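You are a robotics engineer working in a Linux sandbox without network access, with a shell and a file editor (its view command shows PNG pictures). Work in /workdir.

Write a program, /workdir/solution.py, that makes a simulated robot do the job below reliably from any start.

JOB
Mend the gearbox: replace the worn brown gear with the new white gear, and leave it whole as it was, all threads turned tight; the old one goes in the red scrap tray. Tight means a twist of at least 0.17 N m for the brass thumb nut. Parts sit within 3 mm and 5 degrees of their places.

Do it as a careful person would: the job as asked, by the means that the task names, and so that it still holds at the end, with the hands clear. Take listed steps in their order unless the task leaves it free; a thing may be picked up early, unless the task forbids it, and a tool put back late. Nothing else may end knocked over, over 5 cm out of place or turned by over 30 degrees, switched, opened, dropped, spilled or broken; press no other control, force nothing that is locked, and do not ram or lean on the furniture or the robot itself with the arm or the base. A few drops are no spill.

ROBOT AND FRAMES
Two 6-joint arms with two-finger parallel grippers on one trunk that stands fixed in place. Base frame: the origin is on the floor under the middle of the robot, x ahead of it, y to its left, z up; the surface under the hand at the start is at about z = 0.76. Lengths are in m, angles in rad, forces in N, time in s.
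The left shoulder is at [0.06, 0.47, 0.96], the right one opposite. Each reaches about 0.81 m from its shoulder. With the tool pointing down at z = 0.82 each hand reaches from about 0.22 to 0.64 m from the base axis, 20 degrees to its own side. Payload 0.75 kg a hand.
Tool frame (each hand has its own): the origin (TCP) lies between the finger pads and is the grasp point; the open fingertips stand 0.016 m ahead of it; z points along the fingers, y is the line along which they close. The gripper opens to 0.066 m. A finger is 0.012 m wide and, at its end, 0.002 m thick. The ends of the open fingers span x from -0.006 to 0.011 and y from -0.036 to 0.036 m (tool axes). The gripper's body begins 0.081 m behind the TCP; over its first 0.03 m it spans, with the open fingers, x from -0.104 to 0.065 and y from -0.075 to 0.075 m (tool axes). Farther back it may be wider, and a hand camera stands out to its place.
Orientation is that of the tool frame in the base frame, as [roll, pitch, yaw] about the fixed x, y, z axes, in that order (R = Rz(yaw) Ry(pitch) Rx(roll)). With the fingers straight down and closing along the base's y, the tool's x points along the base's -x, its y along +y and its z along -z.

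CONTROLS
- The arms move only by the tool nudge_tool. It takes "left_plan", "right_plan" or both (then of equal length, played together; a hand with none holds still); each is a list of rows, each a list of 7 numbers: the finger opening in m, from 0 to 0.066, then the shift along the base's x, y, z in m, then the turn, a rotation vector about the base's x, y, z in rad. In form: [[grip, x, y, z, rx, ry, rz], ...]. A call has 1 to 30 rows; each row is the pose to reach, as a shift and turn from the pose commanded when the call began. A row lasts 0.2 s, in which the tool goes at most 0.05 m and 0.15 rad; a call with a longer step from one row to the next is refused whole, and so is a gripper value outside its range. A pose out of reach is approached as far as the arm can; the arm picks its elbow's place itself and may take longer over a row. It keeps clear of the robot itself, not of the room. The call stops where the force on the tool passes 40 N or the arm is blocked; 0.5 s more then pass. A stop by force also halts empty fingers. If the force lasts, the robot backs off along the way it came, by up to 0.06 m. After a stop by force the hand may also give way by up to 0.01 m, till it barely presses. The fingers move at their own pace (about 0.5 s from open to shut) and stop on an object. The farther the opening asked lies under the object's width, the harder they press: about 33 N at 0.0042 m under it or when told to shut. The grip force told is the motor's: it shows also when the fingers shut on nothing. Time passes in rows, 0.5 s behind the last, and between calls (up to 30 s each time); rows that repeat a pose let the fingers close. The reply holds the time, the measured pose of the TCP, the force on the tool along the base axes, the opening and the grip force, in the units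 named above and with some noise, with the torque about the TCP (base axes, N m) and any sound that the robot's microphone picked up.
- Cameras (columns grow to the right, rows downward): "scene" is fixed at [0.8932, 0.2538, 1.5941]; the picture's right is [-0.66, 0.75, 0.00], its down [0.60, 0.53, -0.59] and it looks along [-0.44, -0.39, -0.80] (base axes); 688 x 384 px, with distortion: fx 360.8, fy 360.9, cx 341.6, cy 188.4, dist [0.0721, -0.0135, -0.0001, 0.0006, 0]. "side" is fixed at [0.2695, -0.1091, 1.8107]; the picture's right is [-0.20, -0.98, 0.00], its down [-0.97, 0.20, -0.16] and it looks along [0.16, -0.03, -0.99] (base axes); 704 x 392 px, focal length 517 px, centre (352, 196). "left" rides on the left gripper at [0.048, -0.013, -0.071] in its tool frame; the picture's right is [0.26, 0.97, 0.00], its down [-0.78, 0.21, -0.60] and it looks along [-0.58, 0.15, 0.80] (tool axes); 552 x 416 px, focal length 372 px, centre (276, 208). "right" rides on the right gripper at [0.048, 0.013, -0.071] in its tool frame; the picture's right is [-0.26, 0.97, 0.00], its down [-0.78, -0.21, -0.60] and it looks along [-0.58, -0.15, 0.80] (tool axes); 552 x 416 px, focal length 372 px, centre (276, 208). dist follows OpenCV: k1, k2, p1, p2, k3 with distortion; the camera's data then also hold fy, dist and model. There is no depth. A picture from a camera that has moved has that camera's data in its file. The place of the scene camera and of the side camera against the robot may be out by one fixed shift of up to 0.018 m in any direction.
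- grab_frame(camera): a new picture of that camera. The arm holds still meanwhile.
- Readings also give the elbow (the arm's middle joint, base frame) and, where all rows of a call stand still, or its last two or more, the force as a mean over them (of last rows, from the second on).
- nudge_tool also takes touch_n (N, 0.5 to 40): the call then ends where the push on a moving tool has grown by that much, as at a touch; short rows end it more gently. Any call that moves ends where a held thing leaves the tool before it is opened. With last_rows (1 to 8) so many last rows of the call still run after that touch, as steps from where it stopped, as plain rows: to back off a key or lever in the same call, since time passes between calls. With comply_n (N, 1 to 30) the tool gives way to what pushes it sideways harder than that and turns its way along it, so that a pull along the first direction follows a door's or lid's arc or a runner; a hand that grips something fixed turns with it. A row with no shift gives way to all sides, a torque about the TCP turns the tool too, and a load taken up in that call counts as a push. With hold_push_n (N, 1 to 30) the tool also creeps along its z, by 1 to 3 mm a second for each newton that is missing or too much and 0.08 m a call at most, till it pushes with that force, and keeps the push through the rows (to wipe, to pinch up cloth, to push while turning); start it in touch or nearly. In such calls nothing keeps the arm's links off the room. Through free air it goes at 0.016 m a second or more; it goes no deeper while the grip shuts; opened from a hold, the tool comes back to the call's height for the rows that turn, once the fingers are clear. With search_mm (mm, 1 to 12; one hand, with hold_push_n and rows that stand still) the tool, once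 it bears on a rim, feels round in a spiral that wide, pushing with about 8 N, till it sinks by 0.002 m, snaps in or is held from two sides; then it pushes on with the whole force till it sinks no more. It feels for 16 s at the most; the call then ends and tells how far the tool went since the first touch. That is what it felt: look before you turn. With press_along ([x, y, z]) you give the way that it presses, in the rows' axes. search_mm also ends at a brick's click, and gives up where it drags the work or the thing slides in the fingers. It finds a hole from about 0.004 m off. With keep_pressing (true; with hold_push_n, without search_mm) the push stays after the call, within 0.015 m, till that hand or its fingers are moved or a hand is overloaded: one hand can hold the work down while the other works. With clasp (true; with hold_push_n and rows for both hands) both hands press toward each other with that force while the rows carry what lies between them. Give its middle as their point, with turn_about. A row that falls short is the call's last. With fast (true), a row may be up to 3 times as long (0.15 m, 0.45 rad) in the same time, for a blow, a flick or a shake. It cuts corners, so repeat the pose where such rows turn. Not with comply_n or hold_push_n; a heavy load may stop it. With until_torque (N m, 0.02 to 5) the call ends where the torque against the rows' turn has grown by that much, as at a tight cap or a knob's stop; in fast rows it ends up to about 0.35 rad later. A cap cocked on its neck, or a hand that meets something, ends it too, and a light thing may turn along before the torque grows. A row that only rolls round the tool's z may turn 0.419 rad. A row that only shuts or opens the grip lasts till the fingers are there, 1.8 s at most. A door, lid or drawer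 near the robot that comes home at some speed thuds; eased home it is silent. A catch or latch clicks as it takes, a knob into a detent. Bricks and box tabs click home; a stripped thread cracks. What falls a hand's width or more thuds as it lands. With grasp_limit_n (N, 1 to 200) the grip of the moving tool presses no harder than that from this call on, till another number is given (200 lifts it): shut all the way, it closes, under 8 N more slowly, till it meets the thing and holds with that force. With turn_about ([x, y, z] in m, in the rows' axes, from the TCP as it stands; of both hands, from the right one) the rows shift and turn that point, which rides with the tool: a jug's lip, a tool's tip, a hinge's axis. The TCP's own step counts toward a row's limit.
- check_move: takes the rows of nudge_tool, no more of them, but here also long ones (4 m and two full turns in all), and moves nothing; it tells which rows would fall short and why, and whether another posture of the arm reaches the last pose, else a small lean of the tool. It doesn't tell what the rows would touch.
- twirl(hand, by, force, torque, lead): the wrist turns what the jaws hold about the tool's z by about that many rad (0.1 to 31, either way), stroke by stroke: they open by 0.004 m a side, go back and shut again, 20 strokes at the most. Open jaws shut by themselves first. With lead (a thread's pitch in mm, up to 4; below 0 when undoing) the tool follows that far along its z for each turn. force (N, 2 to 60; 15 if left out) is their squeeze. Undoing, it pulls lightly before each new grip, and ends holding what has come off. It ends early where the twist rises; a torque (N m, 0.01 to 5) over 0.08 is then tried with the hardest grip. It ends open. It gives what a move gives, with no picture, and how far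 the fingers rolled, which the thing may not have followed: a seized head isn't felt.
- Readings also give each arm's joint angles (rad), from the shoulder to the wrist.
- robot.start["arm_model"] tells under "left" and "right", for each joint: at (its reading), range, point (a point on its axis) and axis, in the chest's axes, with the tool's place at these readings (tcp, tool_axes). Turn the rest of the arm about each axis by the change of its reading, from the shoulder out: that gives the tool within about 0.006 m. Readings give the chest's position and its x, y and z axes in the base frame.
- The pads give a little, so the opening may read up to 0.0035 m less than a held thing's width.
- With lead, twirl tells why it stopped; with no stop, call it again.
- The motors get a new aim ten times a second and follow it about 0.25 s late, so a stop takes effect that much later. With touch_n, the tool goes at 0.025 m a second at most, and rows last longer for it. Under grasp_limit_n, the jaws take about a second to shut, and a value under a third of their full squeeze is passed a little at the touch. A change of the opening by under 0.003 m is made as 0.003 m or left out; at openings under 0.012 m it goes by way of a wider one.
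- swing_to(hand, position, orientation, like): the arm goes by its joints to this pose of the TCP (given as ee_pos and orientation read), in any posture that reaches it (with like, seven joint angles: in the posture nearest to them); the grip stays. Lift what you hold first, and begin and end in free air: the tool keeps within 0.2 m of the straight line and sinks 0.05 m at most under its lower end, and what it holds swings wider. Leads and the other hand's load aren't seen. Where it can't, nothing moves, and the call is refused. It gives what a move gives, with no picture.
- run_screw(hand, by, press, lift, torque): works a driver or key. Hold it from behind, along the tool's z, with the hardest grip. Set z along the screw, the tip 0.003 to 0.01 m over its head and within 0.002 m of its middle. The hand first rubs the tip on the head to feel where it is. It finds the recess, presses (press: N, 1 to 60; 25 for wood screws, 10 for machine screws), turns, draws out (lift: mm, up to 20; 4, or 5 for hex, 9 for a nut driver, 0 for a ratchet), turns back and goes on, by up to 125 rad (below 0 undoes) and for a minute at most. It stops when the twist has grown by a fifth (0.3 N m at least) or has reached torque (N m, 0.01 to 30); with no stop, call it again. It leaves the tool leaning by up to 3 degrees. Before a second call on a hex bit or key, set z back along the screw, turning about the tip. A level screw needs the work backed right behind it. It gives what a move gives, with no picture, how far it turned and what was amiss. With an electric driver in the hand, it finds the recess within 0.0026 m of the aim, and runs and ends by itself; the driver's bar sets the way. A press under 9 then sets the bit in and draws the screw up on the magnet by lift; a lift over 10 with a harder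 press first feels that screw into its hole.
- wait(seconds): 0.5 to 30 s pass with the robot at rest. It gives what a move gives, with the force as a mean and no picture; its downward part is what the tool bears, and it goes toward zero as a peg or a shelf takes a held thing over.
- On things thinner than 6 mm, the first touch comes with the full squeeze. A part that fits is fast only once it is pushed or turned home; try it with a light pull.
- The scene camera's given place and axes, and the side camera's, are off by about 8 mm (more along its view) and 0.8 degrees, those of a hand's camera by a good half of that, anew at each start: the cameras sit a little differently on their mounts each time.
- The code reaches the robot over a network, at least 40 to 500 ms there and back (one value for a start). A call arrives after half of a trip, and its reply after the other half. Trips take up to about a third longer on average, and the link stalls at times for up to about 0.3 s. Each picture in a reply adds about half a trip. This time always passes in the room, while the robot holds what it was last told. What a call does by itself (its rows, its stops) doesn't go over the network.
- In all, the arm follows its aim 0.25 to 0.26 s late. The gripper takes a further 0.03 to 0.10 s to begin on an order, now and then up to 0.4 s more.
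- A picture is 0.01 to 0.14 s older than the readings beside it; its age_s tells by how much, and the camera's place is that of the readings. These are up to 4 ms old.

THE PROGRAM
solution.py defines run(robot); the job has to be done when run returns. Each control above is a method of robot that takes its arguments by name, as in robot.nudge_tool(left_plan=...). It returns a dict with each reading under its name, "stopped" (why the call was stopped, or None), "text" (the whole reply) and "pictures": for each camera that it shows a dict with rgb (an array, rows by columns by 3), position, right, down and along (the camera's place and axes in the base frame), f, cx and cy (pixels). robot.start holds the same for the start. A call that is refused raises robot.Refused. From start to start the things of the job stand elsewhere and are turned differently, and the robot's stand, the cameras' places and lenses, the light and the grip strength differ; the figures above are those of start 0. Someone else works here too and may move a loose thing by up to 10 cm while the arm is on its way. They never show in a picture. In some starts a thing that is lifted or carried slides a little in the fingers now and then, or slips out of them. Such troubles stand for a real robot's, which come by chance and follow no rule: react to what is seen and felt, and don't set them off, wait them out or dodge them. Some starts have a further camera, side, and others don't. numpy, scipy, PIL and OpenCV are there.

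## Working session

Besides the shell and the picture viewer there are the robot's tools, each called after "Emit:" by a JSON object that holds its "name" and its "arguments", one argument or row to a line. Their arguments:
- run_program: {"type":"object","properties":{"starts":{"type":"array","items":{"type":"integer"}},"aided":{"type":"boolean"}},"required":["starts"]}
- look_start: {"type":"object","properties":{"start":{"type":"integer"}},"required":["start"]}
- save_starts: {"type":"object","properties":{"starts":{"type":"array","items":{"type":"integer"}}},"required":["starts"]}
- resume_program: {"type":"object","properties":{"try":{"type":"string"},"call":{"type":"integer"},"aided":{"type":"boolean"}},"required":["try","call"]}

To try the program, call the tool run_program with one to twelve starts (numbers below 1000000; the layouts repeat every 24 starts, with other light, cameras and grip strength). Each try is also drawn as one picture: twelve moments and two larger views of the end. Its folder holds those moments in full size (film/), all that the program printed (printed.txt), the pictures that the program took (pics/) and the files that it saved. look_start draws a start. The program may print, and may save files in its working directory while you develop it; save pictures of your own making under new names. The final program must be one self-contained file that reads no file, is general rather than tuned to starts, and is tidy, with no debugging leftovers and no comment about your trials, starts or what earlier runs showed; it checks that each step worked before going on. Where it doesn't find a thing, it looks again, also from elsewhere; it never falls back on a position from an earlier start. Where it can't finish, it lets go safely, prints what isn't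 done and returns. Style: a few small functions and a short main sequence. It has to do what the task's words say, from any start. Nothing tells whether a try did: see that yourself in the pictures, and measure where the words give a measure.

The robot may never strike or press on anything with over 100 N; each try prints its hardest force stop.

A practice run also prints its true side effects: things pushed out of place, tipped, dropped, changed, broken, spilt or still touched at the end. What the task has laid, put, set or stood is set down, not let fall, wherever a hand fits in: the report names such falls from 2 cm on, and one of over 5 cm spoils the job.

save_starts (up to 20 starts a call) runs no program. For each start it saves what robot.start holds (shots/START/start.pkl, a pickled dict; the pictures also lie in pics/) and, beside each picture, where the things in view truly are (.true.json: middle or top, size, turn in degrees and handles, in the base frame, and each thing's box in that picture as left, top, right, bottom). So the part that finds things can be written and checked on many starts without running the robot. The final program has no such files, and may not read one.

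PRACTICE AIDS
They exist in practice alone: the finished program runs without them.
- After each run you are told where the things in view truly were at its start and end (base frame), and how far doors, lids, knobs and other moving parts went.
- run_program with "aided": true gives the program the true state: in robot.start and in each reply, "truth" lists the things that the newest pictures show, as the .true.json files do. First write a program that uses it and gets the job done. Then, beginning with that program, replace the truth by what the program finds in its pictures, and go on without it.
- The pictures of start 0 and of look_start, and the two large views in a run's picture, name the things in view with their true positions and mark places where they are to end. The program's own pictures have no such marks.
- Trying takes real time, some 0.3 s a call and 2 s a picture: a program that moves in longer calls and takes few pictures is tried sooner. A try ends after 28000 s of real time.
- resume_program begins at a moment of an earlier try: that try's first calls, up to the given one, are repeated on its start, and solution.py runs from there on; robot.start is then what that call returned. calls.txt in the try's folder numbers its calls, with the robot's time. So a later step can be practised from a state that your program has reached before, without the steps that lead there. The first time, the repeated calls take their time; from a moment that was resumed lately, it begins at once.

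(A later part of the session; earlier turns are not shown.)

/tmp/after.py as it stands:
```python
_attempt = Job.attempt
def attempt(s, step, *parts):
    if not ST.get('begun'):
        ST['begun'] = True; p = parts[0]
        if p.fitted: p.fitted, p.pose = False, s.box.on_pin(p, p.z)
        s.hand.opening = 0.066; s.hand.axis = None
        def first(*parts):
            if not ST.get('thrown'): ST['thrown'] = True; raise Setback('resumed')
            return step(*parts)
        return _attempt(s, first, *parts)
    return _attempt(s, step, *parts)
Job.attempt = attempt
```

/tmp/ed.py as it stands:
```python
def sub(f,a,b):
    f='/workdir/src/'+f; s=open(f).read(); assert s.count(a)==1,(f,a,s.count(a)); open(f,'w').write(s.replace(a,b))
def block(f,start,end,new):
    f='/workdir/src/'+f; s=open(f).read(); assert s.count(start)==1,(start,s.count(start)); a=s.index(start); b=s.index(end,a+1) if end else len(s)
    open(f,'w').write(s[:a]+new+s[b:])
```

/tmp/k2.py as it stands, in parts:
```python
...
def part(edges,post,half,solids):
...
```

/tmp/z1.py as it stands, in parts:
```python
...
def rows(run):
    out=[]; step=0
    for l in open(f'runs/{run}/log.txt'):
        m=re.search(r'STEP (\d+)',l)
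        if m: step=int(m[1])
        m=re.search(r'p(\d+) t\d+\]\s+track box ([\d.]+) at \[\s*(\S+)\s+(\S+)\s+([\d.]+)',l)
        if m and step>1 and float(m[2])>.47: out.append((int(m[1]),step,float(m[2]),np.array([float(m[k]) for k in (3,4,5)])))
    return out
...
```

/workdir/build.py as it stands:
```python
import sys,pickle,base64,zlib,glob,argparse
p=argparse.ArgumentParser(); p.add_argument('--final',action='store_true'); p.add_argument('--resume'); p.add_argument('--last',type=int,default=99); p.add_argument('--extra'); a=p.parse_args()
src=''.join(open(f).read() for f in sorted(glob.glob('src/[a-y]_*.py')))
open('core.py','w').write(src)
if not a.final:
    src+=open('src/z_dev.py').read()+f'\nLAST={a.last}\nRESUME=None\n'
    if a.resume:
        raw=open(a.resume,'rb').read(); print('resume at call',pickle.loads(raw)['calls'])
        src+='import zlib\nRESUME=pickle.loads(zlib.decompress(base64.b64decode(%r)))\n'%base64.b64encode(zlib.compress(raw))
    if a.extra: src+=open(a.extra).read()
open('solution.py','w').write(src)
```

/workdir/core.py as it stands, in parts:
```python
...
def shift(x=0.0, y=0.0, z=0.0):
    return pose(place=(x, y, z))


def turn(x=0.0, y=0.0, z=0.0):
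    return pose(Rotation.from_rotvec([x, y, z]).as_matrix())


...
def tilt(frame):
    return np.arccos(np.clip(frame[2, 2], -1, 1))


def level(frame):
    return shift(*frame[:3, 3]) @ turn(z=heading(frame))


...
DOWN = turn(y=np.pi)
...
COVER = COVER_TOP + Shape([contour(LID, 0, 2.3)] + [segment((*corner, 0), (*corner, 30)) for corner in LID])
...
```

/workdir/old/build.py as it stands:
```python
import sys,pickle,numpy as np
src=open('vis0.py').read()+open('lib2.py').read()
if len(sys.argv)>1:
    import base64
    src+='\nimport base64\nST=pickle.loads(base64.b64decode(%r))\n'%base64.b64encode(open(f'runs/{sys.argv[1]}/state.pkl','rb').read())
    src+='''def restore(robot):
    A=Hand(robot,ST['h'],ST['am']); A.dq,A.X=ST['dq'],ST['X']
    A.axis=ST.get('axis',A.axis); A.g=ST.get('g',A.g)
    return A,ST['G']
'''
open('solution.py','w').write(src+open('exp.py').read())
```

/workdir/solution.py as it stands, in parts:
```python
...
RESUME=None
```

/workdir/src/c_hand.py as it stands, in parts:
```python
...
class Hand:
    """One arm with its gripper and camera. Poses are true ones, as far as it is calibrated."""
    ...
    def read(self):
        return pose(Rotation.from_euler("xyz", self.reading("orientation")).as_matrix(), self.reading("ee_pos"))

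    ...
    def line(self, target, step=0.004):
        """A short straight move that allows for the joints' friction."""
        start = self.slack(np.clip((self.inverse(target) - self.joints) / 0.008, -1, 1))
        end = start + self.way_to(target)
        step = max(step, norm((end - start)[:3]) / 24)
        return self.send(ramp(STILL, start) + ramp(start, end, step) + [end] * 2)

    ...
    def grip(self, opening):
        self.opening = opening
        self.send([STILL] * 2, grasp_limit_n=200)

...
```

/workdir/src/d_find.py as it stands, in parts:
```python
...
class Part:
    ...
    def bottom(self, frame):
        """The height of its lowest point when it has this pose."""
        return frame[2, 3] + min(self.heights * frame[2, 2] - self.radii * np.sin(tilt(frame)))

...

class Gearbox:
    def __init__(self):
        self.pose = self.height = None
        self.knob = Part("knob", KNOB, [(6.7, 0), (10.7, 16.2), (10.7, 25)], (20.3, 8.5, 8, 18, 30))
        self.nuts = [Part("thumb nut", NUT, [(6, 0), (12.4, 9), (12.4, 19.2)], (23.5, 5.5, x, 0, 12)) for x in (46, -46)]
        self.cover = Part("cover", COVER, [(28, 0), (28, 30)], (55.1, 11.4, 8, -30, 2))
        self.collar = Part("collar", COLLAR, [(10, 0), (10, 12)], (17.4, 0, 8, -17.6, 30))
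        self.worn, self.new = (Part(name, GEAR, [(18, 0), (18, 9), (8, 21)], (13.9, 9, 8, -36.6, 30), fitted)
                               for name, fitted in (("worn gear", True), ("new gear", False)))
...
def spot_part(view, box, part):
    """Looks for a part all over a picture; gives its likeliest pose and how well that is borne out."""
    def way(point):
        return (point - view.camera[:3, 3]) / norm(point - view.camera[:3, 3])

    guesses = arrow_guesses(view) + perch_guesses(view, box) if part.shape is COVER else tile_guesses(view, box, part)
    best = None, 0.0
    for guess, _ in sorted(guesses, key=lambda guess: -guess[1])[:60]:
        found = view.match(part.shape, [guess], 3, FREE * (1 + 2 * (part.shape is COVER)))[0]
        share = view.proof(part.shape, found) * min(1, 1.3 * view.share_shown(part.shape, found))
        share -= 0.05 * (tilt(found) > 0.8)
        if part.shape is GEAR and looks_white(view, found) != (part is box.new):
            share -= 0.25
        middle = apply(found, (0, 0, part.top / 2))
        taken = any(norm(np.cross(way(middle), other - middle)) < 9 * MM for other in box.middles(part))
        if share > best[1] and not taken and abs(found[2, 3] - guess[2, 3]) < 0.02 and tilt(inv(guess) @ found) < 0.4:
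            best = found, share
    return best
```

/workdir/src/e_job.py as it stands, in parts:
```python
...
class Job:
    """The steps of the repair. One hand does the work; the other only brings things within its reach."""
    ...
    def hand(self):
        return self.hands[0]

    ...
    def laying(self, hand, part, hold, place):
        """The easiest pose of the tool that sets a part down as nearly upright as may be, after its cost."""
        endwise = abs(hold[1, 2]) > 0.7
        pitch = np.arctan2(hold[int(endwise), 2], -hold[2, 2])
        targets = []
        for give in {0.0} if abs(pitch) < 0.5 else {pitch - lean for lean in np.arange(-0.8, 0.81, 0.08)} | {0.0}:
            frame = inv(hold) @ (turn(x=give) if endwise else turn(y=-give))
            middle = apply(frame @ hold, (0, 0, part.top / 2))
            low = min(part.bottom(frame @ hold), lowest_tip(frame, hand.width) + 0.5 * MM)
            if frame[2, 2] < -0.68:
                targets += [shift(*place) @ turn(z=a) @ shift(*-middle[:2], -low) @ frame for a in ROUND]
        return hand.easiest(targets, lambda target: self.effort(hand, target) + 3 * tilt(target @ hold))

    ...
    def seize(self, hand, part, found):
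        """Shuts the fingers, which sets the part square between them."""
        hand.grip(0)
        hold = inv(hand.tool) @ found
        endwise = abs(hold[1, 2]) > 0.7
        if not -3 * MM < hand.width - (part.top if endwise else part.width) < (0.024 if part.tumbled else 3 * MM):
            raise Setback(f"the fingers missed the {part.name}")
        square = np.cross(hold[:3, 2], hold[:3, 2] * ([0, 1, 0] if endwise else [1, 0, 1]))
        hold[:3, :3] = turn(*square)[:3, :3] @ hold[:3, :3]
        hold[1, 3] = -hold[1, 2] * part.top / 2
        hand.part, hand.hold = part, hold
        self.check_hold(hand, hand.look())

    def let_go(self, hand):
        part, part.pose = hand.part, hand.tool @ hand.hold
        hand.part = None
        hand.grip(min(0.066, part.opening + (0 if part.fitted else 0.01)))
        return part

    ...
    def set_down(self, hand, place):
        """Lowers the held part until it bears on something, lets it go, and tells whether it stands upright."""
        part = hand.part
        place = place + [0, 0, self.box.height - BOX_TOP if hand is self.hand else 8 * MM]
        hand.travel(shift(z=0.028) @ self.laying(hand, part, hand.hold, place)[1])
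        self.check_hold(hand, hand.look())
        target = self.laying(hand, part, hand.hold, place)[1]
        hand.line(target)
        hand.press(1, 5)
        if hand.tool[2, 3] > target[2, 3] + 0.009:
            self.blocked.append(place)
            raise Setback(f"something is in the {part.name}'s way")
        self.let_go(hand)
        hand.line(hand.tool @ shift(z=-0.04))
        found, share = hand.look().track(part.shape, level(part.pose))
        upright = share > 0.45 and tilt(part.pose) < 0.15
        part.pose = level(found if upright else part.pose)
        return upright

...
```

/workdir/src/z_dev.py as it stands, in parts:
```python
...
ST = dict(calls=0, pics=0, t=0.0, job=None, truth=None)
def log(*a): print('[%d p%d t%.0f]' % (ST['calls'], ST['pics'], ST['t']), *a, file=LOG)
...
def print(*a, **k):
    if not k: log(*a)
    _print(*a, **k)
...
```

View /workdir/v/a.png

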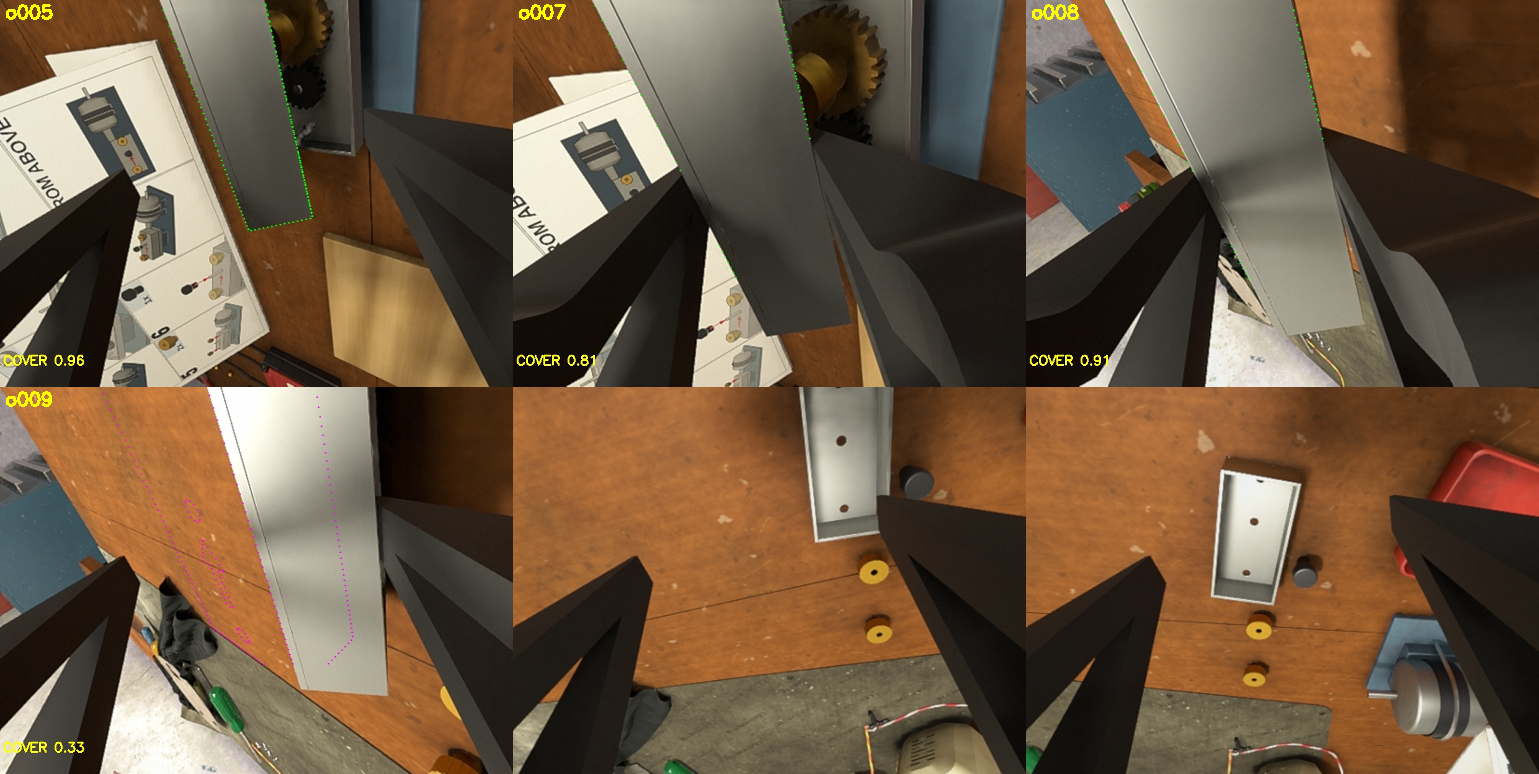

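```bash
cd /workdir; cat > /tmp/e5.py <<'E'
import sys; sys.path.insert(0,'/tmp')
from ed import *
sub('e_job.py','''        self.let_go(hand)
        hand.line(hand.tool @ shift(z=-0.04))
        found, share''','''        self.let_go(hand)
        if endwise(hand.hold):  # the part leans on the lower finger till the hand stands straight
            hand.line(level(hand.tool @ DOWN) @ DOWN)
        hand.line(hand.tool @ shift(z=-0.04))
        found, share''')
sub('e_job.py','''        endwise = abs(hold[1, 2]) > 0.7
        pitch = np.arctan2(hold[int(endwise), 2], -hold[2, 2])''','''        pitch = np.arctan2(hold[int(endwise(hold)), 2], -hold[2, 2])''')
sub('e_job.py','''if endwise else turn(y=-give)''','''if endwise(hold) else turn(y=-give)''')
sub('e_job.py','''        endwise = abs(hold[1, 2]) > 0.7
''','')
sub('e_job.py','''(part.top if endwise else part.width)''','''(part.top if endwise(hold) else part.width)''')
sub('e_job.py','''([0, 1, 0] if endwise else [1, 0, 1])''','''([0, 1, 0] if endwise(hold) else [1, 0, 1])''')
sub('d_find.py','''class Gearbox:''','''def endwise(hold):
    """Whether a part with this pose in the tool's frame is gripped by its top and bottom."""
    return abs(hold[1, 2]) > 0.7


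class Gearbox:''')
sub('d_find.py','''        share -= 0.05 * (tilt(found) > 0.8)''','''        share -= (0.13 if part.shape is COVER else 0.05) * (tilt(found) > 0.6)''')
E
python /tmp/e5.py; python build.py --resume runs/028_start37/state05.pkl --last 6 --extra /tmp/after.py
```

```text
resume at call 239
```

Emit:
{"name": "resume_program", "arguments": {
  "try": "028_start37",
  "call": 254,
  "aided": true
}}

```text
start 37: the program ran to its end; ended at 554 s after 35 calls; force stops 0; side effects: none; picture: runs/030_start37/film.png
truly, at the start (base frame, m): motor on its service plate middle [0.499, -0.137, 0.818], turned -91.0 degrees; new white gear middle [0.36, 0.166, 0.779], turned -78.0 degrees; gearbox cover middle [0.485, -0.072, 0.831], turned -91.0 degrees; brass thumb nut middle [0.486, -0.026, 0.855], turned -91.0 degrees; brass thumb nut middle [0.485, -0.118, 0.855], turned -91.0 degrees; pull knob middle [0.485, -0.08, 0.877], turned -91.0 degrees; red scrap tray top [0.329, -0.214, 0.764], turned -103.0 degrees; red scrap tray middle [0.329, -0.214, 0.774], turned -103.0 degrees; service board middle [0.391, 0.225, 0.768], turned -92.0 degrees
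truly, at the end (base frame, m): motor on its service plate middle [0.499, -0.137, 0.818], turned -91.0 degrees; new white gear middle [0.331, -0.028, 0.77], turned -95.0 degrees; gearbox cover middle [0.367, -0.459, 0.775], turned -177.0 degrees; brass thumb nut middle [0.536, -0.394, 0.769], turned 83.0 degrees; brass thumb nut middle [0.457, -0.392, 0.769], turned 134.0 degrees; pull knob middle [0.384, -0.355, 0.773], turned -165.0 degrees; red scrap tray top [0.329, -0.214, 0.764], turned -103.0 degrees; red scrap tray middle [0.329, -0.214, 0.774], turned -103.0 degrees; test block lid middle [0.573, 0.45, 0.79], turned to -0.0 degrees (shut 0.0, open 100.0); new white capacitor middle [0.531, 0.687, 0.769], turned -70.0 degrees; quick-connect test block middle [0.58, 0.45, 0.781], turned -90.0 degrees; taped splice middle [0.714, -0.407, 0.765], turned -90.0 degrees; service board middle [0.391, 0.225, 0.768], turned -92.0 degrees
truly, parts that move: upper loop-side guard clip turns from 0 (shut) to 80 (open) degrees: 80 at the start, 80 to 80 on the way, 80 at the end; test block lid turns from 0 (shut) to 100 (open) degrees: -0 at the start, -0 to -0 on the way, -0 at the end; fan head turns from 0 (shut) to 35 (open) degrees: 0.1 at the start, 0.1 to 0.1 on the way, 0.1 at the end; lower loop-side guard clip turns from 0 (shut) to 80 (open) degrees: 80 at the start, 80 to 80 on the way, 80 at the end
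Setback: resumed
DONE real 87
```

```bash
cd /workdir; cat > drop2.py <<'E'
import random, zlib
CHOICE=[1,2,3,4,6,7,8,9,10,11,12,13]; COUNT=2; ALWAYS={5}
_attempt = Job.attempt
def attempt(s, step, *parts):
    ST['step'] = ST.get('step', (RESUME['step'] if RESUME else 0) - 1) + 1
    if 'rng' not in ST:
        ST['rng'] = random.Random(zlib.crc32(next(iter(s.hand.robot.start['pictures'].values()))['rgb'].tobytes()) + 1)
        ST['drops'] = set(ST['rng'].sample(CHOICE, COUNT)) | ALWAYS; log('DROPS', ST['drops'])
    ST['armed'] = ST['step'] in ST['drops']; ST['h'] = None
    return _attempt(s, step, *parts)
Job.attempt = attempt
_send = Hand.send
def send(s, rows, openings=None, **k):
    if not (s.part and ST.get('armed')): return _send(s, rows, openings, **k)
    if ST['h'] is None: ST['z0'] = s.read[2, 3]; ST['h'] = ST['rng'].uniform(.03, .062) if s.part.shape is COVER else ST['rng'].uniform(.015, .075)
    n = next((i for i, r in enumerate(rows[:27]) if s.read[2, 3] + r[2] > ST['z0'] + ST['h']), None)
    if n is None: return _send(s, rows, openings, **k)
    ST['armed'] = False; part = s.part; s.part = None; rows = list(rows[:n + 1])
    _send(s, rows + rows[-1:], [0] * n + [0, min(.066, s.width + .008)]); s.part = part
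    print('DROP', part.name, 'step', ST['step'], 'lift %.0f' % ((s.read[2, 3] - ST['z0']) * 1000))
    s.grip(0)
Hand.send = send
E
python build.py --extra drop2.py
```

```text
(no output)
```

Emit:
{"name": "run_program", "arguments": {
  "starts": [44,45,46,47,48,49,50,51,52,53,54,55],
  "aided": true
}}

```text
start 44: the program ran to its end; ended at 1028 s after 600 calls; force stops 0; side effects: none; picture: runs/031_start44/film.png
truly, at the start (base frame, m): motor on its service plate middle [0.483, -0.132, 0.818], turned -98.0 degrees; new white gear middle [0.48, 0.12, 0.779], turned 40.0 degrees; gearbox cover middle [0.477, -0.065, 0.831], turned -98.0 degrees; brass thumb nut middle [0.483, -0.02, 0.855], turned -98.0 degrees; brass thumb nut middle [0.47, -0.111, 0.855], turned -98.0 degrees; pull knob middle [0.476, -0.073, 0.877], turned -98.0 degrees; red scrap tray top [0.318, -0.195, 0.764], turned -82.0 degrees; red scrap tray middle [0.318, -0.195, 0.774], turned -82.0 degrees; service board middle [0.444, 0.22, 0.768], turned -93.0 degrees
truly, at the end (base frame, m): motor on its service plate middle [0.482, -0.132, 0.818], turned -98.0 degrees; new white gear middle [0.475, -0.073, 0.818], turned 54.0 degrees; gearbox cover middle [0.476, -0.065, 0.831], turned -98.0 degrees; brass thumb nut middle [0.325, -0.063, 0.769], turned 107.0 degrees; brass thumb nut middle [0.337, -0.325, 0.769], turned 59.0 degrees; pull knob middle [0.42, -0.381, 0.773], turned -166.0 degrees; worn brown gear middle [0.319, -0.191, 0.774], turned -120.0 degrees; red scrap tray top [0.318, -0.195, 0.764], turned -82.0 degrees; test block lid middle [0.572, 0.45, 0.79], turned to -0.0 degrees (shut 0.0, open 100.0); quick-connect test block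 middle [0.58, 0.45, 0.781], turned -90.0 degrees; red scrap tray middle [0.318, -0.195, 0.774], turned -82.0 degrees; service board middle [0.444, 0.22, 0.768], turned -93.0 degrees; new black capacitor middle [0.603, 0.719, 0.769], turned -20.0 degrees
truly, parts that move: test block lid turns from 0 (shut) to 100 (open) degrees: -0 at the start, -0 to -0 on the way, -0 at the end; meter test key slides from 0 (shut) to 2 (open) mm: -0 at the start, -0 to -0 on the way, -0 at the end; upper loop-side guard clip turns from 0 (shut) to 80 (open) degrees: 80 at the start, 80 to 80 on the way, 80 at the end; fan head turns from 0 (shut) to 35 (open) degrees: 0.1 at the start, 0.1 to 0.1 on the way, 0.1 at the end; lower loop-side guard clip turns from 0 (shut) to 80 (open) degrees: 80 at the start, 80 to 80 on the way, 80 at the end; fan rotor turns from 0 (shut) to 360 (open) degrees: -0.1 at the start, -0.1 to -0.1 on the way, -0.1 at the end
DROP cover step 5 lift 31
Setback: the cover slipped out of the fingers
DROP thumb nut step 11 lift 90
Setback: the thumb nut slipped out of the fingers
Setback: the thumb nut sits badly in the fingers
Setback: the fingers don't get around the thumb nut
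Setback: the fingers don't get around the thumb nut
Setback: the thumb nut sits badly in the fingers
Setback: the fingers don't get around the thumb nut
FAILED in step 11 Unfinished("the fingers don't get around the thumb nut")

start 45: the program ran to its end; ended at 1585 s after 823 calls; force stops 0; side effects: none; picture: runs/031_start45/film.png
truly, at the start (base frame, m): motor on its service plate middle [0.49, -0.12, 0.818], turned -84.0 degrees; new white gear middle [0.351, 0.236, 0.779], turned 67.0 degrees; gearbox cover middle [0.469, -0.056, 0.831], turned -84.0 degrees; brass thumb nut middle [0.464, -0.011, 0.855], turned -84.0 degrees; brass thumb nut middle [0.474, -0.102, 0.855], turned -84.0 degrees; pull knob middle [0.47, -0.064, 0.877], turned -84.0 degrees; red scrap tray top [0.321, -0.131, 0.764], turned -92.0 degrees; service board middle [0.413, 0.231, 0.768], turned -101.0 degrees; red scrap tray middle [0.321, -0.131, 0.774], turned -92.0 degrees; leaflet middle [0.702, 0.259, 0.893], turned -88.0 degrees
truly, at the end (base frame, m): motor on its service plate middle [0.489, -0.118, 0.818], turned -83.0 degrees; new white gear middle [0.467, -0.064, 0.818], turned 78.0 degrees; gearbox cover middle [0.467, -0.056, 0.831], turned -83.0 degrees; brass thumb nut middle [0.461, -0.01, 0.855], turned 41.0 degrees; brass thumb nut middle [0.472, -0.101, 0.855], turned 148.0 degrees; pull knob middle [0.467, -0.064, 0.877], turned -83.0 degrees; worn brown gear middle [0.323, -0.13, 0.774], turned -137.0 degrees; red scrap tray top [0.321, -0.131, 0.764], turned -92.0 degrees; test block lid middle [0.573, 0.55, 0.79], turned to -0.0 degrees (shut 0.0, open 100.0); quick-connect test block middle [0.58, 0.55, 0.781],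 turned -90.0 degrees; service board middle [0.413, 0.231, 0.768], turned -101.0 degrees; new white capacitor middle [0.531, 0.787, 0.769], turned -70.0 degrees
truly, parts that move: test block lid turns from 0 (shut) to 100 (open) degrees: -0 at the start, -0 to -0 on the way, -0 at the end; upper loop-side guard clip turns from 0 (shut) to 80 (open) degrees: 80 at the start, 80 to 80 on the way, 80 at the end; fan head turns from 0 (shut) to 35 (open) degrees: 0.1 at the start, 0.1 to 0.1 on the way, 0.1 at the end
DROP cover step 5 lift 36
Setback: the cover slipped out of the fingers
DROP collar step 6 lift 37
Setback: the collar slipped out of the fingers
DROP new gear step 8 lift 55
Setback: the new gear slipped out of the fingers
DONE real 2175

start 46: the program ran to its end; ended at 1360 s after 472 calls; force stops 1, the hardest at 40 N; side effects: none; picture: runs/031_start46/film.png
truly, at the start (base frame, m): motor on its service plate middle [0.478, 0.017, 0.818], turned -83.0 degrees; new white gear middle [0.29, 0.352, 0.779], turned 110.0 degrees; gearbox cover middle [0.455, 0.08, 0.831], turned -83.0 degrees; brass thumb nut middle [0.45, 0.126, 0.855], turned -83.0 degrees; brass thumb nut middle [0.461, 0.034, 0.855], turned -83.0 degrees; pull knob middle [0.456, 0.072, 0.877], turned -83.0 degrees; red scrap tray top [0.305, 0.009, 0.764], turned -86.0 degrees; red scrap tray middle [0.305, 0.009, 0.774], turned -86.0 degrees; service board middle [0.4, 0.428, 0.768], turned -80.0 degrees
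truly, at the end (base frame, m): motor on its service plate middle [0.478, 0.017, 0.818], turned -83.0 degrees; new white gear middle [0.29, 0.352, 0.779], turned 110.0 degrees; gearbox cover middle [0.455, 0.08, 0.831], turned -83.0 degrees; brass thumb nut middle [0.45, 0.126, 0.855], turned -83.0 degrees; brass thumb nut middle [0.461, 0.034, 0.855], turned -83.0 degrees; pull knob middle [0.561, 0.099, 0.77], turned 157.0 degrees; red scrap tray top [0.305, 0.009, 0.764], turned -86.0 degrees; service board middle [0.4, 0.428, 0.768], turned -80.0 degrees; test block lid middle [0.572, 0.65, 0.79], turned to -0.0 degrees (shut 0.0, open 100.0); quick-connect test block middle [0.58, 0.65, 0.781], turned -90.0 degrees
truly, parts that move: test block lid turns from 0 (shut) to 100 (open) degrees: -0 at the start, -0 to -0 on the way, -0 at the end; upper loop-side guard clip turns from 0 (shut) to 80 (open) degrees: 80 at the start, 80 to 80 on the way, 80 at the end; fan head turns from 0 (shut) to 35 (open) degrees: 0.1 at the start, 0.1 to 0.1 on the way, 0.1 at the end; lower loop-side guard clip turns from 0 (shut) to 80 (open) degrees: 80 at the start, 80 to 80 on the way, 80 at the end; fan rotor turns from 0 (shut) to 360 (open) degrees: -0.1 at the start, -0.1 to -0.1 on the way, -0.1 at the end; fan tilt joint turns from 0 (shut) to 25 (open) degrees: -0 at the start, -0 to -0 on the way, -0 at the end; meter test key slides from 0 (shut) to 2 (open) mm: -0 at the start, -0 to -0 on the way, -0 at the end; fan speed knob turns from 0 (shut) to 135 (open) degrees: 0 at the start, 0 to 0 on the way, 0 at the end
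DROP knob step 2 lift 18
Setback: the knob slipped out of the fingers
Setback: the left hand ran into something
Setback: the knob can't be found
Setback: the knob can't be found
Setback: the knob can't be found
Setback: the knob can't be found
FAILED in step 2 Unfinished("the knob can't be found")

start 47: the program ran to its end; ended at 1379 s after 773 calls; force stops 0; side effects: none; picture: runs/031_start47/film.png
truly, at the start (base frame, m): motor on its service plate middle [0.484, -0.131, 0.818], turned -98.0 degrees; new white gear middle [0.295, 0.192, 0.776], turned -70.0 degrees; gearbox cover middle [0.479, -0.065, 0.831], turned -98.0 degrees; brass thumb nut middle [0.485, -0.019, 0.855], turned -98.0 degrees; brass thumb nut middle [0.472, -0.11, 0.855], turned -98.0 degrees; pull knob middle [0.477, -0.073, 0.877], turned -98.0 degrees; red scrap tray top [0.319, -0.143, 0.764], turned -89.0 degrees; red scrap tray middle [0.319, -0.143, 0.774], turned -89.0 degrees; service board middle [0.431, 0.201, 0.768], turned -86.0 degrees; leaflet middle [0.712, 0.197, 0.893], turned -97.0 degrees; upper loop-side guard clip middle [0.783, -0.123, 1.06], turned to 80.0 degrees (shut 0.0, open 80.0); red motor lead middle [0.755, -0.247, 0.832]
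truly, at the end (base frame, m): motor on its service plate middle [0.483, -0.13, 0.818], turned -97.0 degrees; new white gear middle [0.475, -0.072, 0.818], turned -58.0 degrees; gearbox cover middle [0.476, -0.064, 0.831], turned -98.0 degrees; brass thumb nut middle [0.482, -0.018, 0.855], turned 97.0 degrees; brass thumb nut middle [0.47, -0.11, 0.855], turned 141.0 degrees; pull knob middle [0.475, -0.072, 0.877], turned -83.0 degrees; worn brown gear middle [0.319, -0.143, 0.774], turned -126.0 degrees; red scrap tray top [0.319, -0.143, 0.764], turned -89.0 degrees; test block lid middle [0.572, 0.5, 0.79], turned to -0.0 degrees (shut 0.0, open 100.0); quick-connect test block middle [0.58, 0.5, 0.781], turned -90.0 degrees; new white capacitor middle [0.531, 0.737, 0.769], turned -70.0 degrees; service board middle [0.431, 0.201, 0.768], turned -86.0 degrees
truly, parts that move: upper loop-side guard clip turns from 0 (shut) to 80 (open) degrees: 80 at the start, 80 to 80 on the way, 80 at the end; test block lid turns from 0 (shut) to 100 (open) degrees: -0 at the start, -0 to -0 on the way, -0 at the end; fan head turns from 0 (shut) to 35 (open) degrees: 0.1 at the start, 0.1 to 0.1 on the way, 0.1 at the end; fan tilt joint turns from 0 (shut) to 25 (open) degrees: -0 at the start, -0 to -0 on the way, -0 at the end; lower loop-side guard clip turns from 0 (shut) to 80 (open) degrees: 80 at the start, 80 to 80 on the way, 80 at the end; fan rotor turns from 0 (shut) to 360 (open) degrees: -0.1 at the start, -0.1 to -0.1 on the way, -0.1 at the end; fan speed knob turns from 0 (shut) to 135 (open) degrees: 0 at the start, 0 to 0 on the way, 0 at the end
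DROP new gear step 1 lift 82
Setback: the new gear slipped out of the fingers
DROP cover step 5 lift 46
Setback: the cover slipped out of the fingers
DROP worn gear step 7 lift 29
Setback: the worn gear slipped out of the fingers
Setback: the knob is not where it was
DONE real 1982

start 48: the program ran to its end; ended at 1327 s after 743 calls; force stops 0; side effects: none; picture: runs/031_start48/film.png
truly, at the start (base frame, m): motor on its service plate middle [0.541, -0.184, 0.818], turned -80.0 degrees; new white gear middle [0.459, 0.012, 0.777], turned -117.0 degrees; gearbox cover middle [0.515, -0.123, 0.831], turned -80.0 degrees; brass thumb nut middle [0.507, -0.077, 0.855], turned -80.0 degrees; brass thumb nut middle [0.523, -0.168, 0.855], turned -80.0 degrees; pull knob middle [0.516, -0.13, 0.877], turned -80.0 degrees; red scrap tray top [0.367, -0.268, 0.764], turned -76.0 degrees; service board middle [0.463, 0.136, 0.768], turned -73.0 degrees; red scrap tray middle [0.367, -0.268, 0.774], turned -76.0 degrees
truly, at the end (base frame, m): motor on its service plate middle [0.538, -0.183, 0.818], turned -79.0 degrees; new white gear middle [0.512, -0.131, 0.818], turned -144.0 degrees; gearbox cover middle [0.512, -0.123, 0.831], turned -78.0 degrees; brass thumb nut middle [0.502, -0.077, 0.855], turned 114.0 degrees; brass thumb nut middle [0.52, -0.168, 0.855], turned 19.0 degrees; pull knob middle [0.513, -0.13, 0.877], turned -93.0 degrees; worn brown gear middle [0.37, -0.265, 0.774], turned -152.0 degrees; red scrap tray top [0.367, -0.268, 0.764], turned -76.0 degrees; red scrap tray middle [0.367, -0.268, 0.774], turned -76.0 degrees; new white capacitor middle [0.581, 0.637, 0.769], turned -70.0 degrees; test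 block lid middle [0.623, 0.4, 0.79], turned to -0.0 degrees (shut 0.0, open 100.0); quick-connect test block middle [0.63, 0.4, 0.781], turned -90.0 degrees
truly, parts that move: test block lid turns from 0 (shut) to 100 (open) degrees: -0 at the start, -0 to -0 on the way, -0 at the end; meter test key slides from 0 (shut) to 2 (open) mm: -0 at the start, -0 to -0 on the way, -0 at the end; upper loop-side guard clip turns from 0 (shut) to 80 (open) degrees: 80 at the start, 80 to 80 on the way, 80 at the end; fan head turns from 0 (shut) to 35 (open) degrees: 0.1 at the start, 0.1 to 0.1 on the way, 0.1 at the end; lower loop-side guard clip turns from 0 (shut) to 80 (open) degrees: 80 at the start, 80 to 80 on the way, 80 at the end
DROP new gear step 1 lift 4
DROP thumb nut step 3 lift 43
Setback: the thumb nut slipped out of the fingers
DROP cover step 5 lift 37
Setback: the cover slipped out of the fingers
DONE real 1866

start 49: the program ran to its end; ended at 1450 s after 767 calls; force stops 0; side effects: none; picture: runs/031_start49/film.png
truly, at the start (base frame, m): motor on its service plate middle [0.493, 0.029, 0.818], turned -79.0 degrees; new white gear middle [0.473, 0.278, 0.779], turned 102.0 degrees; gearbox cover middle [0.466, 0.09, 0.831], turned -79.0 degrees; brass thumb nut middle [0.457, 0.135, 0.855], turned -79.0 degrees; brass thumb nut middle [0.475, 0.045, 0.855], turned -79.0 degrees; pull knob middle [0.467, 0.082, 0.877], turned -79.0 degrees; red scrap tray top [0.323, -0.037, 0.764], turned -82.0 degrees; red scrap tray middle [0.323, -0.037, 0.774], turned -82.0 degrees; service board middle [0.412, 0.361, 0.768], turned -71.0 degrees
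truly, at the end (base frame, m): motor on its service plate middle [0.491, 0.031, 0.818], turned -78.0 degrees; new white gear middle [0.464, 0.084, 0.818], turned 39.0 degrees; gearbox cover middle [0.462, 0.092, 0.831], turned -78.0 degrees; brass thumb nut middle [0.453, 0.137, 0.855], turned 156.0 degrees; brass thumb nut middle [0.472, 0.047, 0.855], turned 123.0 degrees; pull knob middle [0.464, 0.084, 0.877], turned -77.0 degrees; worn brown gear middle [0.328, -0.039, 0.774], turned -55.0 degrees; red scrap tray top [0.323, -0.037, 0.764], turned -82.0 degrees; service board middle [0.412, 0.361, 0.768], turned -71.0 degrees; test block lid middle [0.573, 0.65, 0.79], turned to -0.0 degrees (shut 0.0, open 100.0); quick-connect test block middle [0.58, 0.65, 0.781], turned -90.0 degrees
truly, parts that move: test block lid turns from 0 (shut) to 100 (open) degrees: -0 at the start, -0 to -0 on the way, -0 at the end; upper loop-side guard clip turns from 0 (shut) to 80 (open) degrees: 80 at the start, 80 to 80 on the way, 80 at the end; fan head turns from 0 (shut) to 35 (open) degrees: 0.1 at the start, 0.1 to 0.1 on the way, 0.1 at the end; lower loop-side guard clip turns from 0 (shut) to 80 (open) degrees: 80 at the start, 80 to 80 on the way, 80 at the end; fan rotor turns from 0 (shut) to 360 (open) degrees: -0.1 at the start, -0.1 to -0.1 on the way, -0.1 at the end
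DROP cover step 5 lift 18
Setback: the cover slipped out of the fingers
DROP collar step 6 lift 21
Setback: the collar slipped out of the fingers
DROP worn gear step 7 lift 39
Setback: the worn gear slipped out of the fingers
DONE real 1937

start 50: the program ran to its end; ended at 1381 s after 759 calls; force stops 0; side effects: none; picture: runs/031_start50/film.png
truly, at the start (base frame, m): motor on its service plate middle [0.488, -0.214, 0.818], turned -102.0 degrees; new white gear middle [0.37, 0.162, 0.779], turned 35.0 degrees; gearbox cover middle [0.487, -0.147, 0.831], turned -102.0 degrees; brass thumb nut middle [0.496, -0.102, 0.855], turned -102.0 degrees; brass thumb nut middle [0.477, -0.192, 0.855], turned -102.0 degrees; pull knob middle [0.485, -0.155, 0.877], turned -102.0 degrees; red scrap tray top [0.323, -0.223, 0.764], turned -98.0 degrees; red scrap tray middle [0.323, -0.223, 0.774], turned -98.0 degrees; service board middle [0.408, 0.227, 0.768], turned -84.0 degrees
truly, at the end (base frame, m): motor on its service plate middle [0.487, -0.213, 0.818], turned -101.0 degrees; new white gear middle [0.484, -0.154, 0.818], turned 64.0 degrees; clutch collar middle [0.484, -0.155, 0.835], turned -125.0 degrees; gearbox cover middle [0.486, -0.146, 0.831], turned -102.0 degrees; brass thumb nut middle [0.495, -0.102, 0.855], turned 117.0 degrees; brass thumb nut middle [0.477, -0.192, 0.855], turned 124.0 degrees; pull knob middle [0.484, -0.154, 0.877], turned -103.0 degrees; worn brown gear middle [0.323, -0.227, 0.774], turned -137.0 degrees; red scrap tray top [0.323, -0.223, 0.764], turned -98.0 degrees; test block lid middle [0.573, 0.45, 0.79], turned to -0.0 degrees (shut 0.0, open 100.0); new white capacitor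 middle [0.531, 0.687, 0.769], turned -70.0 degrees; quick-connect test block middle [0.58, 0.45, 0.781], turned -90.0 degrees; red scrap tray middle [0.323, -0.223, 0.774], turned -98.0 degrees; service board middle [0.408, 0.227, 0.768], turned -84.0 degrees; new black capacitor middle [0.603, 0.719, 0.769], turned -20.0 degrees
truly, parts that move: test block lid turns from 0 (shut) to 100 (open) degrees: -0 at the start, -0 to -0 on the way, -0 at the end; meter test key slides from 0 (shut) to 2 (open) mm: -0 at the start, -0 to -0 on the way, -0 at the end; upper loop-side guard clip turns from 0 (shut) to 80 (open) degrees: 80 at the start, 80 to 80 on the way, 80 at the end; fan head turns from 0 (shut) to 35 (open) degrees: 0.1 at the start, 0.1 to 0.1 on the way, 0.1 at the end; lower loop-side guard clip turns from 0 (shut) to 80 (open) degrees: 80 at the start, 80 to 80 on the way, 80 at the end
DROP cover step 5 lift 33
Setback: the cover slipped out of the fingers
DROP collar step 6 lift 37
Setback: the collar slipped out of the fingers
Setback: the new gear is not where it was
DONE real 1963

start 51: the program ran to its end; ended at 1666 s after 887 calls; force stops 0; side effects: none; picture: runs/031_start51/film.png
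truly, at the start (base frame, m): motor on its service plate middle [0.5, -0.122, 0.818], turned -85.0 degrees; new white gear middle [0.412, 0.195, 0.779], turned 16.0 degrees; gearbox cover middle [0.479, -0.059, 0.831], turned -85.0 degrees; brass thumb nut middle [0.474, -0.013, 0.855], turned -85.0 degrees; brass thumb nut middle [0.483, -0.105, 0.855], turned -85.0 degrees; pull knob middle [0.479, -0.067, 0.877], turned -85.0 degrees; red scrap tray top [0.32, -0.096, 0.764], turned -86.0 degrees; red scrap tray middle [0.32, -0.096, 0.774], turned -86.0 degrees; service board middle [0.449, 0.286, 0.768], turned -90.0 degrees
truly, at the end (base frame, m): motor on its service plate middle [0.493, -0.122, 0.818], turned -81.0 degrees; new white gear middle [0.469, -0.069, 0.818], turned 43.0 degrees; gearbox cover middle [0.469, -0.061, 0.831], turned -81.0 degrees; brass thumb nut middle [0.461, -0.015, 0.855], turned 42.0 degrees; brass thumb nut middle [0.475, -0.106, 0.855], turned 117.0 degrees; pull knob middle [0.469, -0.068, 0.877], turned -82.0 degrees; worn brown gear middle [0.323, -0.096, 0.774], turned -122.0 degrees; red scrap tray top [0.32, -0.096, 0.764], turned -86.0 degrees; test block lid middle [0.572, 0.55, 0.79], turned to -0.0 degrees (shut 0.0, open 100.0); service board middle [0.449, 0.286, 0.768], turned -90.0 degrees; quick-connect test block middle [0.58, 0.55, 0.781], turned -90.0 degrees
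truly, parts that move: test block lid turns from 0 (shut) to 100 (open) degrees: -0 at the start, -0 to -0 on the way, -0 at the end; upper loop-side guard clip turns from 0 (shut) to 80 (open) degrees: 80 at the start, 80 to 80 on the way, 80 at the end; fan head turns from 0 (shut) to 35 (open) degrees: 0.1 at the start, 0.1 to 0.1 on the way, 0.1 at the end
DROP cover step 5 lift 40
Setback: the cover slipped out of the fingers
DROP collar step 6 lift 55
Setback: the collar slipped out of the fingers
Setback: the fingers don't get around the thumb nut
DONE real 2253

start 52: the program ran to its end; ended at 99 s after 56 calls; force stops 0; side effects: none; picture: runs/031_start52/film.png
truly, at the start (base frame, m): motor on its service plate middle [0.479, 0.089, 0.818], turned -87.0 degrees; new white gear middle [0.299, 0.371, 0.779], turned -127.0 degrees; gearbox cover middle [0.46, 0.153, 0.831], turned -87.0 degrees; brass thumb nut middle [0.457, 0.199, 0.855], turned -87.0 degrees; brass thumb nut middle [0.463, 0.107, 0.855], turned -87.0 degrees; pull knob middle [0.46, 0.145, 0.877], turned -87.0 degrees; red scrap tray top [0.326, 0.011, 0.764], turned -87.0 degrees; red scrap tray middle [0.326, 0.011, 0.774], turned -87.0 degrees; service board middle [0.402, 0.415, 0.768], turned -78.0 degrees
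truly, at the end (base frame, m): motor on its service plate middle [0.479, 0.089, 0.818], turned -87.0 degrees; new white gear middle [0.299, 0.371, 0.779], turned -127.0 degrees; gearbox cover middle [0.46, 0.153, 0.831], turned -87.0 degrees; brass thumb nut middle [0.457, 0.199, 0.855], turned -87.0 degrees; brass thumb nut middle [0.463, 0.107, 0.855], turned -87.0 degrees; pull knob middle [0.46, 0.145, 0.877], turned -87.0 degrees; red scrap tray top [0.326, 0.011, 0.764], turned -87.0 degrees; service board middle [0.402, 0.415, 0.768], turned -78.0 degrees; test block lid middle [0.572, 0.65, 0.79], turned to -0.0 degrees (shut 0.0, open 100.0); quick-connect test block middle [0.58, 0.65, 0.781], turned -90.0 degrees
truly, parts that move: test block lid turns from 0 (shut) to 100 (open) degrees: -0 at the start, -0 to -0 on the way, -0 at the end; upper loop-side guard clip turns from 0 (shut) to 80 (open) degrees: 80 at the start, 80 to 80 on the way, 80 at the end; fan head turns from 0 (shut) to 35 (open) degrees: 0.1 at the start, 0.1 to 0.1 on the way, 0.1 at the end
FAILED in step 0 Unfinished("the gearbox can't be found")

start 53: the program ran to its end; ended at 1543 s after 804 calls; force stops 0; side effects: none; picture: runs/031_start53/film.png
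truly, at the start (base frame, m): motor on its service plate middle [0.487, -0.136, 0.818], turned -100.0 degrees; new white gear middle [0.397, 0.061, 0.776], turned 118.0 degrees; gearbox cover middle [0.484, -0.069, 0.831], turned -100.0 degrees; brass thumb nut middle [0.492, -0.024, 0.855], turned -100.0 degrees; brass thumb nut middle [0.476, -0.114, 0.855], turned -100.0 degrees; pull knob middle [0.482, -0.077, 0.877], turned -100.0 degrees; red scrap tray top [0.309, -0.219, 0.764], turned -84.0 degrees; service board middle [0.422, 0.18, 0.768], turned -99.0 degrees; red scrap tray middle [0.309, -0.219, 0.774], turned -84.0 degrees
truly, at the end (base frame, m): motor on its service plate middle [0.484, -0.135, 0.818], turned -98.0 degrees; new white gear middle [0.477, -0.076, 0.818], turned 150.0 degrees; gearbox cover middle [0.478, -0.068, 0.831], turned -98.0 degrees; brass thumb nut middle [0.485, -0.023, 0.855], turned 63.0 degrees; brass thumb nut middle [0.472, -0.114, 0.855], turned 122.0 degrees; pull knob middle [0.477, -0.076, 0.877], turned -98.0 degrees; worn brown gear middle [0.309, -0.219, 0.774], turned -130.0 degrees; red scrap tray top [0.309, -0.219, 0.764], turned -84.0 degrees; test block lid middle [0.572, 0.45, 0.79], turned to -0.0 degrees (shut 0.0, open 100.0); new white capacitor middle [0.531, 0.687, 0.769], turned -70.0 degrees; quick-connect test block middle [0.58, 0.45, 0.781], turned -90.0 degrees; red scrap tray middle [0.309, -0.219, 0.774], turned -84.0 degrees; new black capacitor middle [0.603, 0.719, 0.769], turned -20.0 degrees; meter test key middle [0.558, 0.8, 0.798], slid to -0.0 (shut 0.0, open 0.002)
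truly, parts that move: test block lid turns from 0 (shut) to 100 (open) degrees: -0 at the start, -0 to -0 on the way, -0 at the end; meter test key slides from 0 (shut) to 2 (open) mm: -0 at the start, -0 to -0 on the way, -0 at the end; upper loop-side guard clip turns from 0 (shut) to 80 (open) degrees: 80 at the start, 80 to 80 on the way, 80 at the end; fan head turns from 0 (shut) to 35 (open) degrees: 0.1 at the start, 0.1 to 0.1 on the way, 0.1 at the end
Setback: the thumb nut is not on its stud
DROP thumb nut step 4 lift 52
Setback: the thumb nut slipped out of the fingers
DROP cover step 5 lift 28
Setback: the cover slipped out of the fingers
DROP collar step 9 lift 12
Setback: the collar slipped out of the fingers
Setback: the cover is not in its place
DONE real 2079

start 54: the program ran to its end; ended at 2034 s after 954 calls; force stops 0; side effects: none; picture: runs/031_start54/film.png
truly, at the start (base frame, m): motor on its service plate middle [0.484, -0.091, 0.818], turned -81.0 degrees; new white gear middle [0.442, 0.189, 0.779], turned -130.0 degrees; gearbox cover middle [0.459, -0.029, 0.831], turned -81.0 degrees; brass thumb nut middle [0.451, 0.016, 0.855], turned -81.0 degrees; brass thumb nut middle [0.466, -0.074, 0.855], turned -81.0 degrees; pull knob middle [0.46, -0.037, 0.877], turned -81.0 degrees; red scrap tray top [0.313, -0.139, 0.764], turned -92.0 degrees; red scrap tray middle [0.313, -0.139, 0.774], turned -92.0 degrees; service board middle [0.427, 0.257, 0.768], turned -105.0 degrees; upper loop-side guard clip middle [0.783, -0.123, 1.06], turned to 80.0 degrees (shut 0.0, open 80.0); red motor lead middle [0.755, -0.247, 0.832]; leaflet middle [0.722, 0.124, 0.893], turned -91.0 degrees; taped splice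 middle [0.714, -0.357, 0.765], turned -90.0 degrees; fan head middle [0.82, -0.254, 0.861], turned to 0.1 degrees (shut 0.0, open 35.0)
truly, at the end (base frame, m): motor on its service plate middle [0.494, -0.084, 0.818], turned -87.0 degrees; new white gear middle [0.475, -0.028, 0.818], turned -132.0 degrees; gearbox cover middle [0.476, -0.02, 0.831], turned -87.0 degrees; brass thumb nut middle [0.473, 0.026, 0.856], turned -106.0 degrees; brass thumb nut middle [0.478, -0.066, 0.855], turned 77.0 degrees; pull knob middle [0.476, -0.028, 0.877], turned 22.0 degrees; worn brown gear middle [0.309, -0.136, 0.774], turned -131.0 degrees; red scrap tray top [0.313, -0.139, 0.764], turned -92.0 degrees; test block lid middle [0.572, 0.5, 0.79], turned to -0.0 degrees (shut 0.0, open 100.0); quick-connect test block middle [0.58, 0.5, 0.781], turned -90.0 degrees; service board middle [0.427, 0.257, 0.768], turned -105.0 degrees; new white capacitor middle [0.531, 0.737, 0.769], turned -70.0 degrees
truly, parts that move: upper loop-side guard clip turns from 0 (shut) to 80 (open) degrees: 80 at the start, 80 to 80 on the way, 80 at the end; fan head turns from 0 (shut) to 35 (open) degrees: 0.1 at the start, 0.1 to 0.1 on the way, 0.1 at the end; test block lid turns from 0 (shut) to 100 (open) degrees: -0 at the start, -0 to -0 on the way, -0 at the end; fan tilt joint turns from 0 (shut) to 25 (open) degrees: -0 at the start, -0 to -0 on the way, -0 at the end
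DROP new gear step 1 lift 1
Setback: it found no way there; nothing moved
DROP cover step 5 lift 31
Setback: the cover slipped out of the fingers
DROP collar step 9 lift 53
Setback: the collar slipped out of the fingers
Setback: the knob sits badly in the fingers
DONE real 2757

start 55: the program ran to its end; ended at 564 s after 300 calls; force stops 0; side effects: gearbox cover is still touched; picture: runs/031_start55/film.png
truly, at the start (base frame, m): motor on its service plate middle [0.502, 0.08, 0.818], turned -93.0 degrees; new white gear middle [0.387, 0.429, 0.779], turned 147.0 degrees; gearbox cover middle [0.491, 0.146, 0.831], turned -93.0 degrees; brass thumb nut middle [0.493, 0.191, 0.855], turned -93.0 degrees; brass thumb nut middle [0.489, 0.1, 0.855], turned -93.0 degrees; pull knob middle [0.491, 0.138, 0.877], turned -93.0 degrees; red scrap tray top [0.308, 0.101, 0.764], turned -85.0 degrees; red scrap tray middle [0.308, 0.101, 0.774], turned -85.0 degrees; service board middle [0.412, 0.468, 0.768], turned -91.0 degrees; leaflet middle [0.738, 0.366, 0.893], turned -97.0 degrees
truly, at the end (base frame, m): motor on its service plate middle [0.502, 0.08, 0.818], turned -93.0 degrees; new white gear middle [0.387, 0.429, 0.779], turned 147.0 degrees; clutch collar middle [0.491, 0.138, 0.835], turned -93.0 degrees; gearbox cover middle [0.294, 0.502, 1.019], turned 11.0 degrees; brass thumb nut middle [0.566, 0.324, 0.769], turned 163.0 degrees; brass thumb nut middle [0.349, 0.215, 0.769], turned 161.0 degrees; pull knob middle [0.389, 0.3, 0.77], turned -68.0 degrees; worn brown gear middle [0.491, 0.138, 0.818], turned -93.0 degrees; red scrap tray top [0.308, 0.101, 0.764], turned -85.0 degrees; service board middle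 [0.412, 0.468, 0.768], turned -91.0 degrees; test block lid middle [0.581, 0.751, 0.79], turned to -0.0 degrees (shut 0.0, open 100.0)
truly, parts that move: test block lid turns from 0 (shut) to 100 (open) degrees: -0 at the start, -0 to -0 on the way, -0 at the end; fan head turns from 0 (shut) to 35 (open) degrees: 0.1 at the start, 0.1 to 0.1 on the way, 0.1 at the end; fan rotor turns from 0 (shut) to 360 (open) degrees: -0.1 at the start, -0.1 to -0.1 on the way, -0.1 at the end; fan tilt joint turns from 0 (shut) to 25 (open) degrees: -0 at the start, -0 to -0 on the way, -0 at the end; meter test key slides from 0 (shut) to 2 (open) mm: -0 at the start, -0 to -0 on the way, -0 at the end
DROP cover step 5 lift 17
Setback: something is in the cover's way
Setback: something is in the cover's way
Setback: something is in the cover's way
Setback: something is in the cover's way
Setback: something is in the cover's way
Setback: something is in the cover's way
FAILED in step 5 Unfinished("something is in the cover's way")
Setback: something is in the cover's way
```

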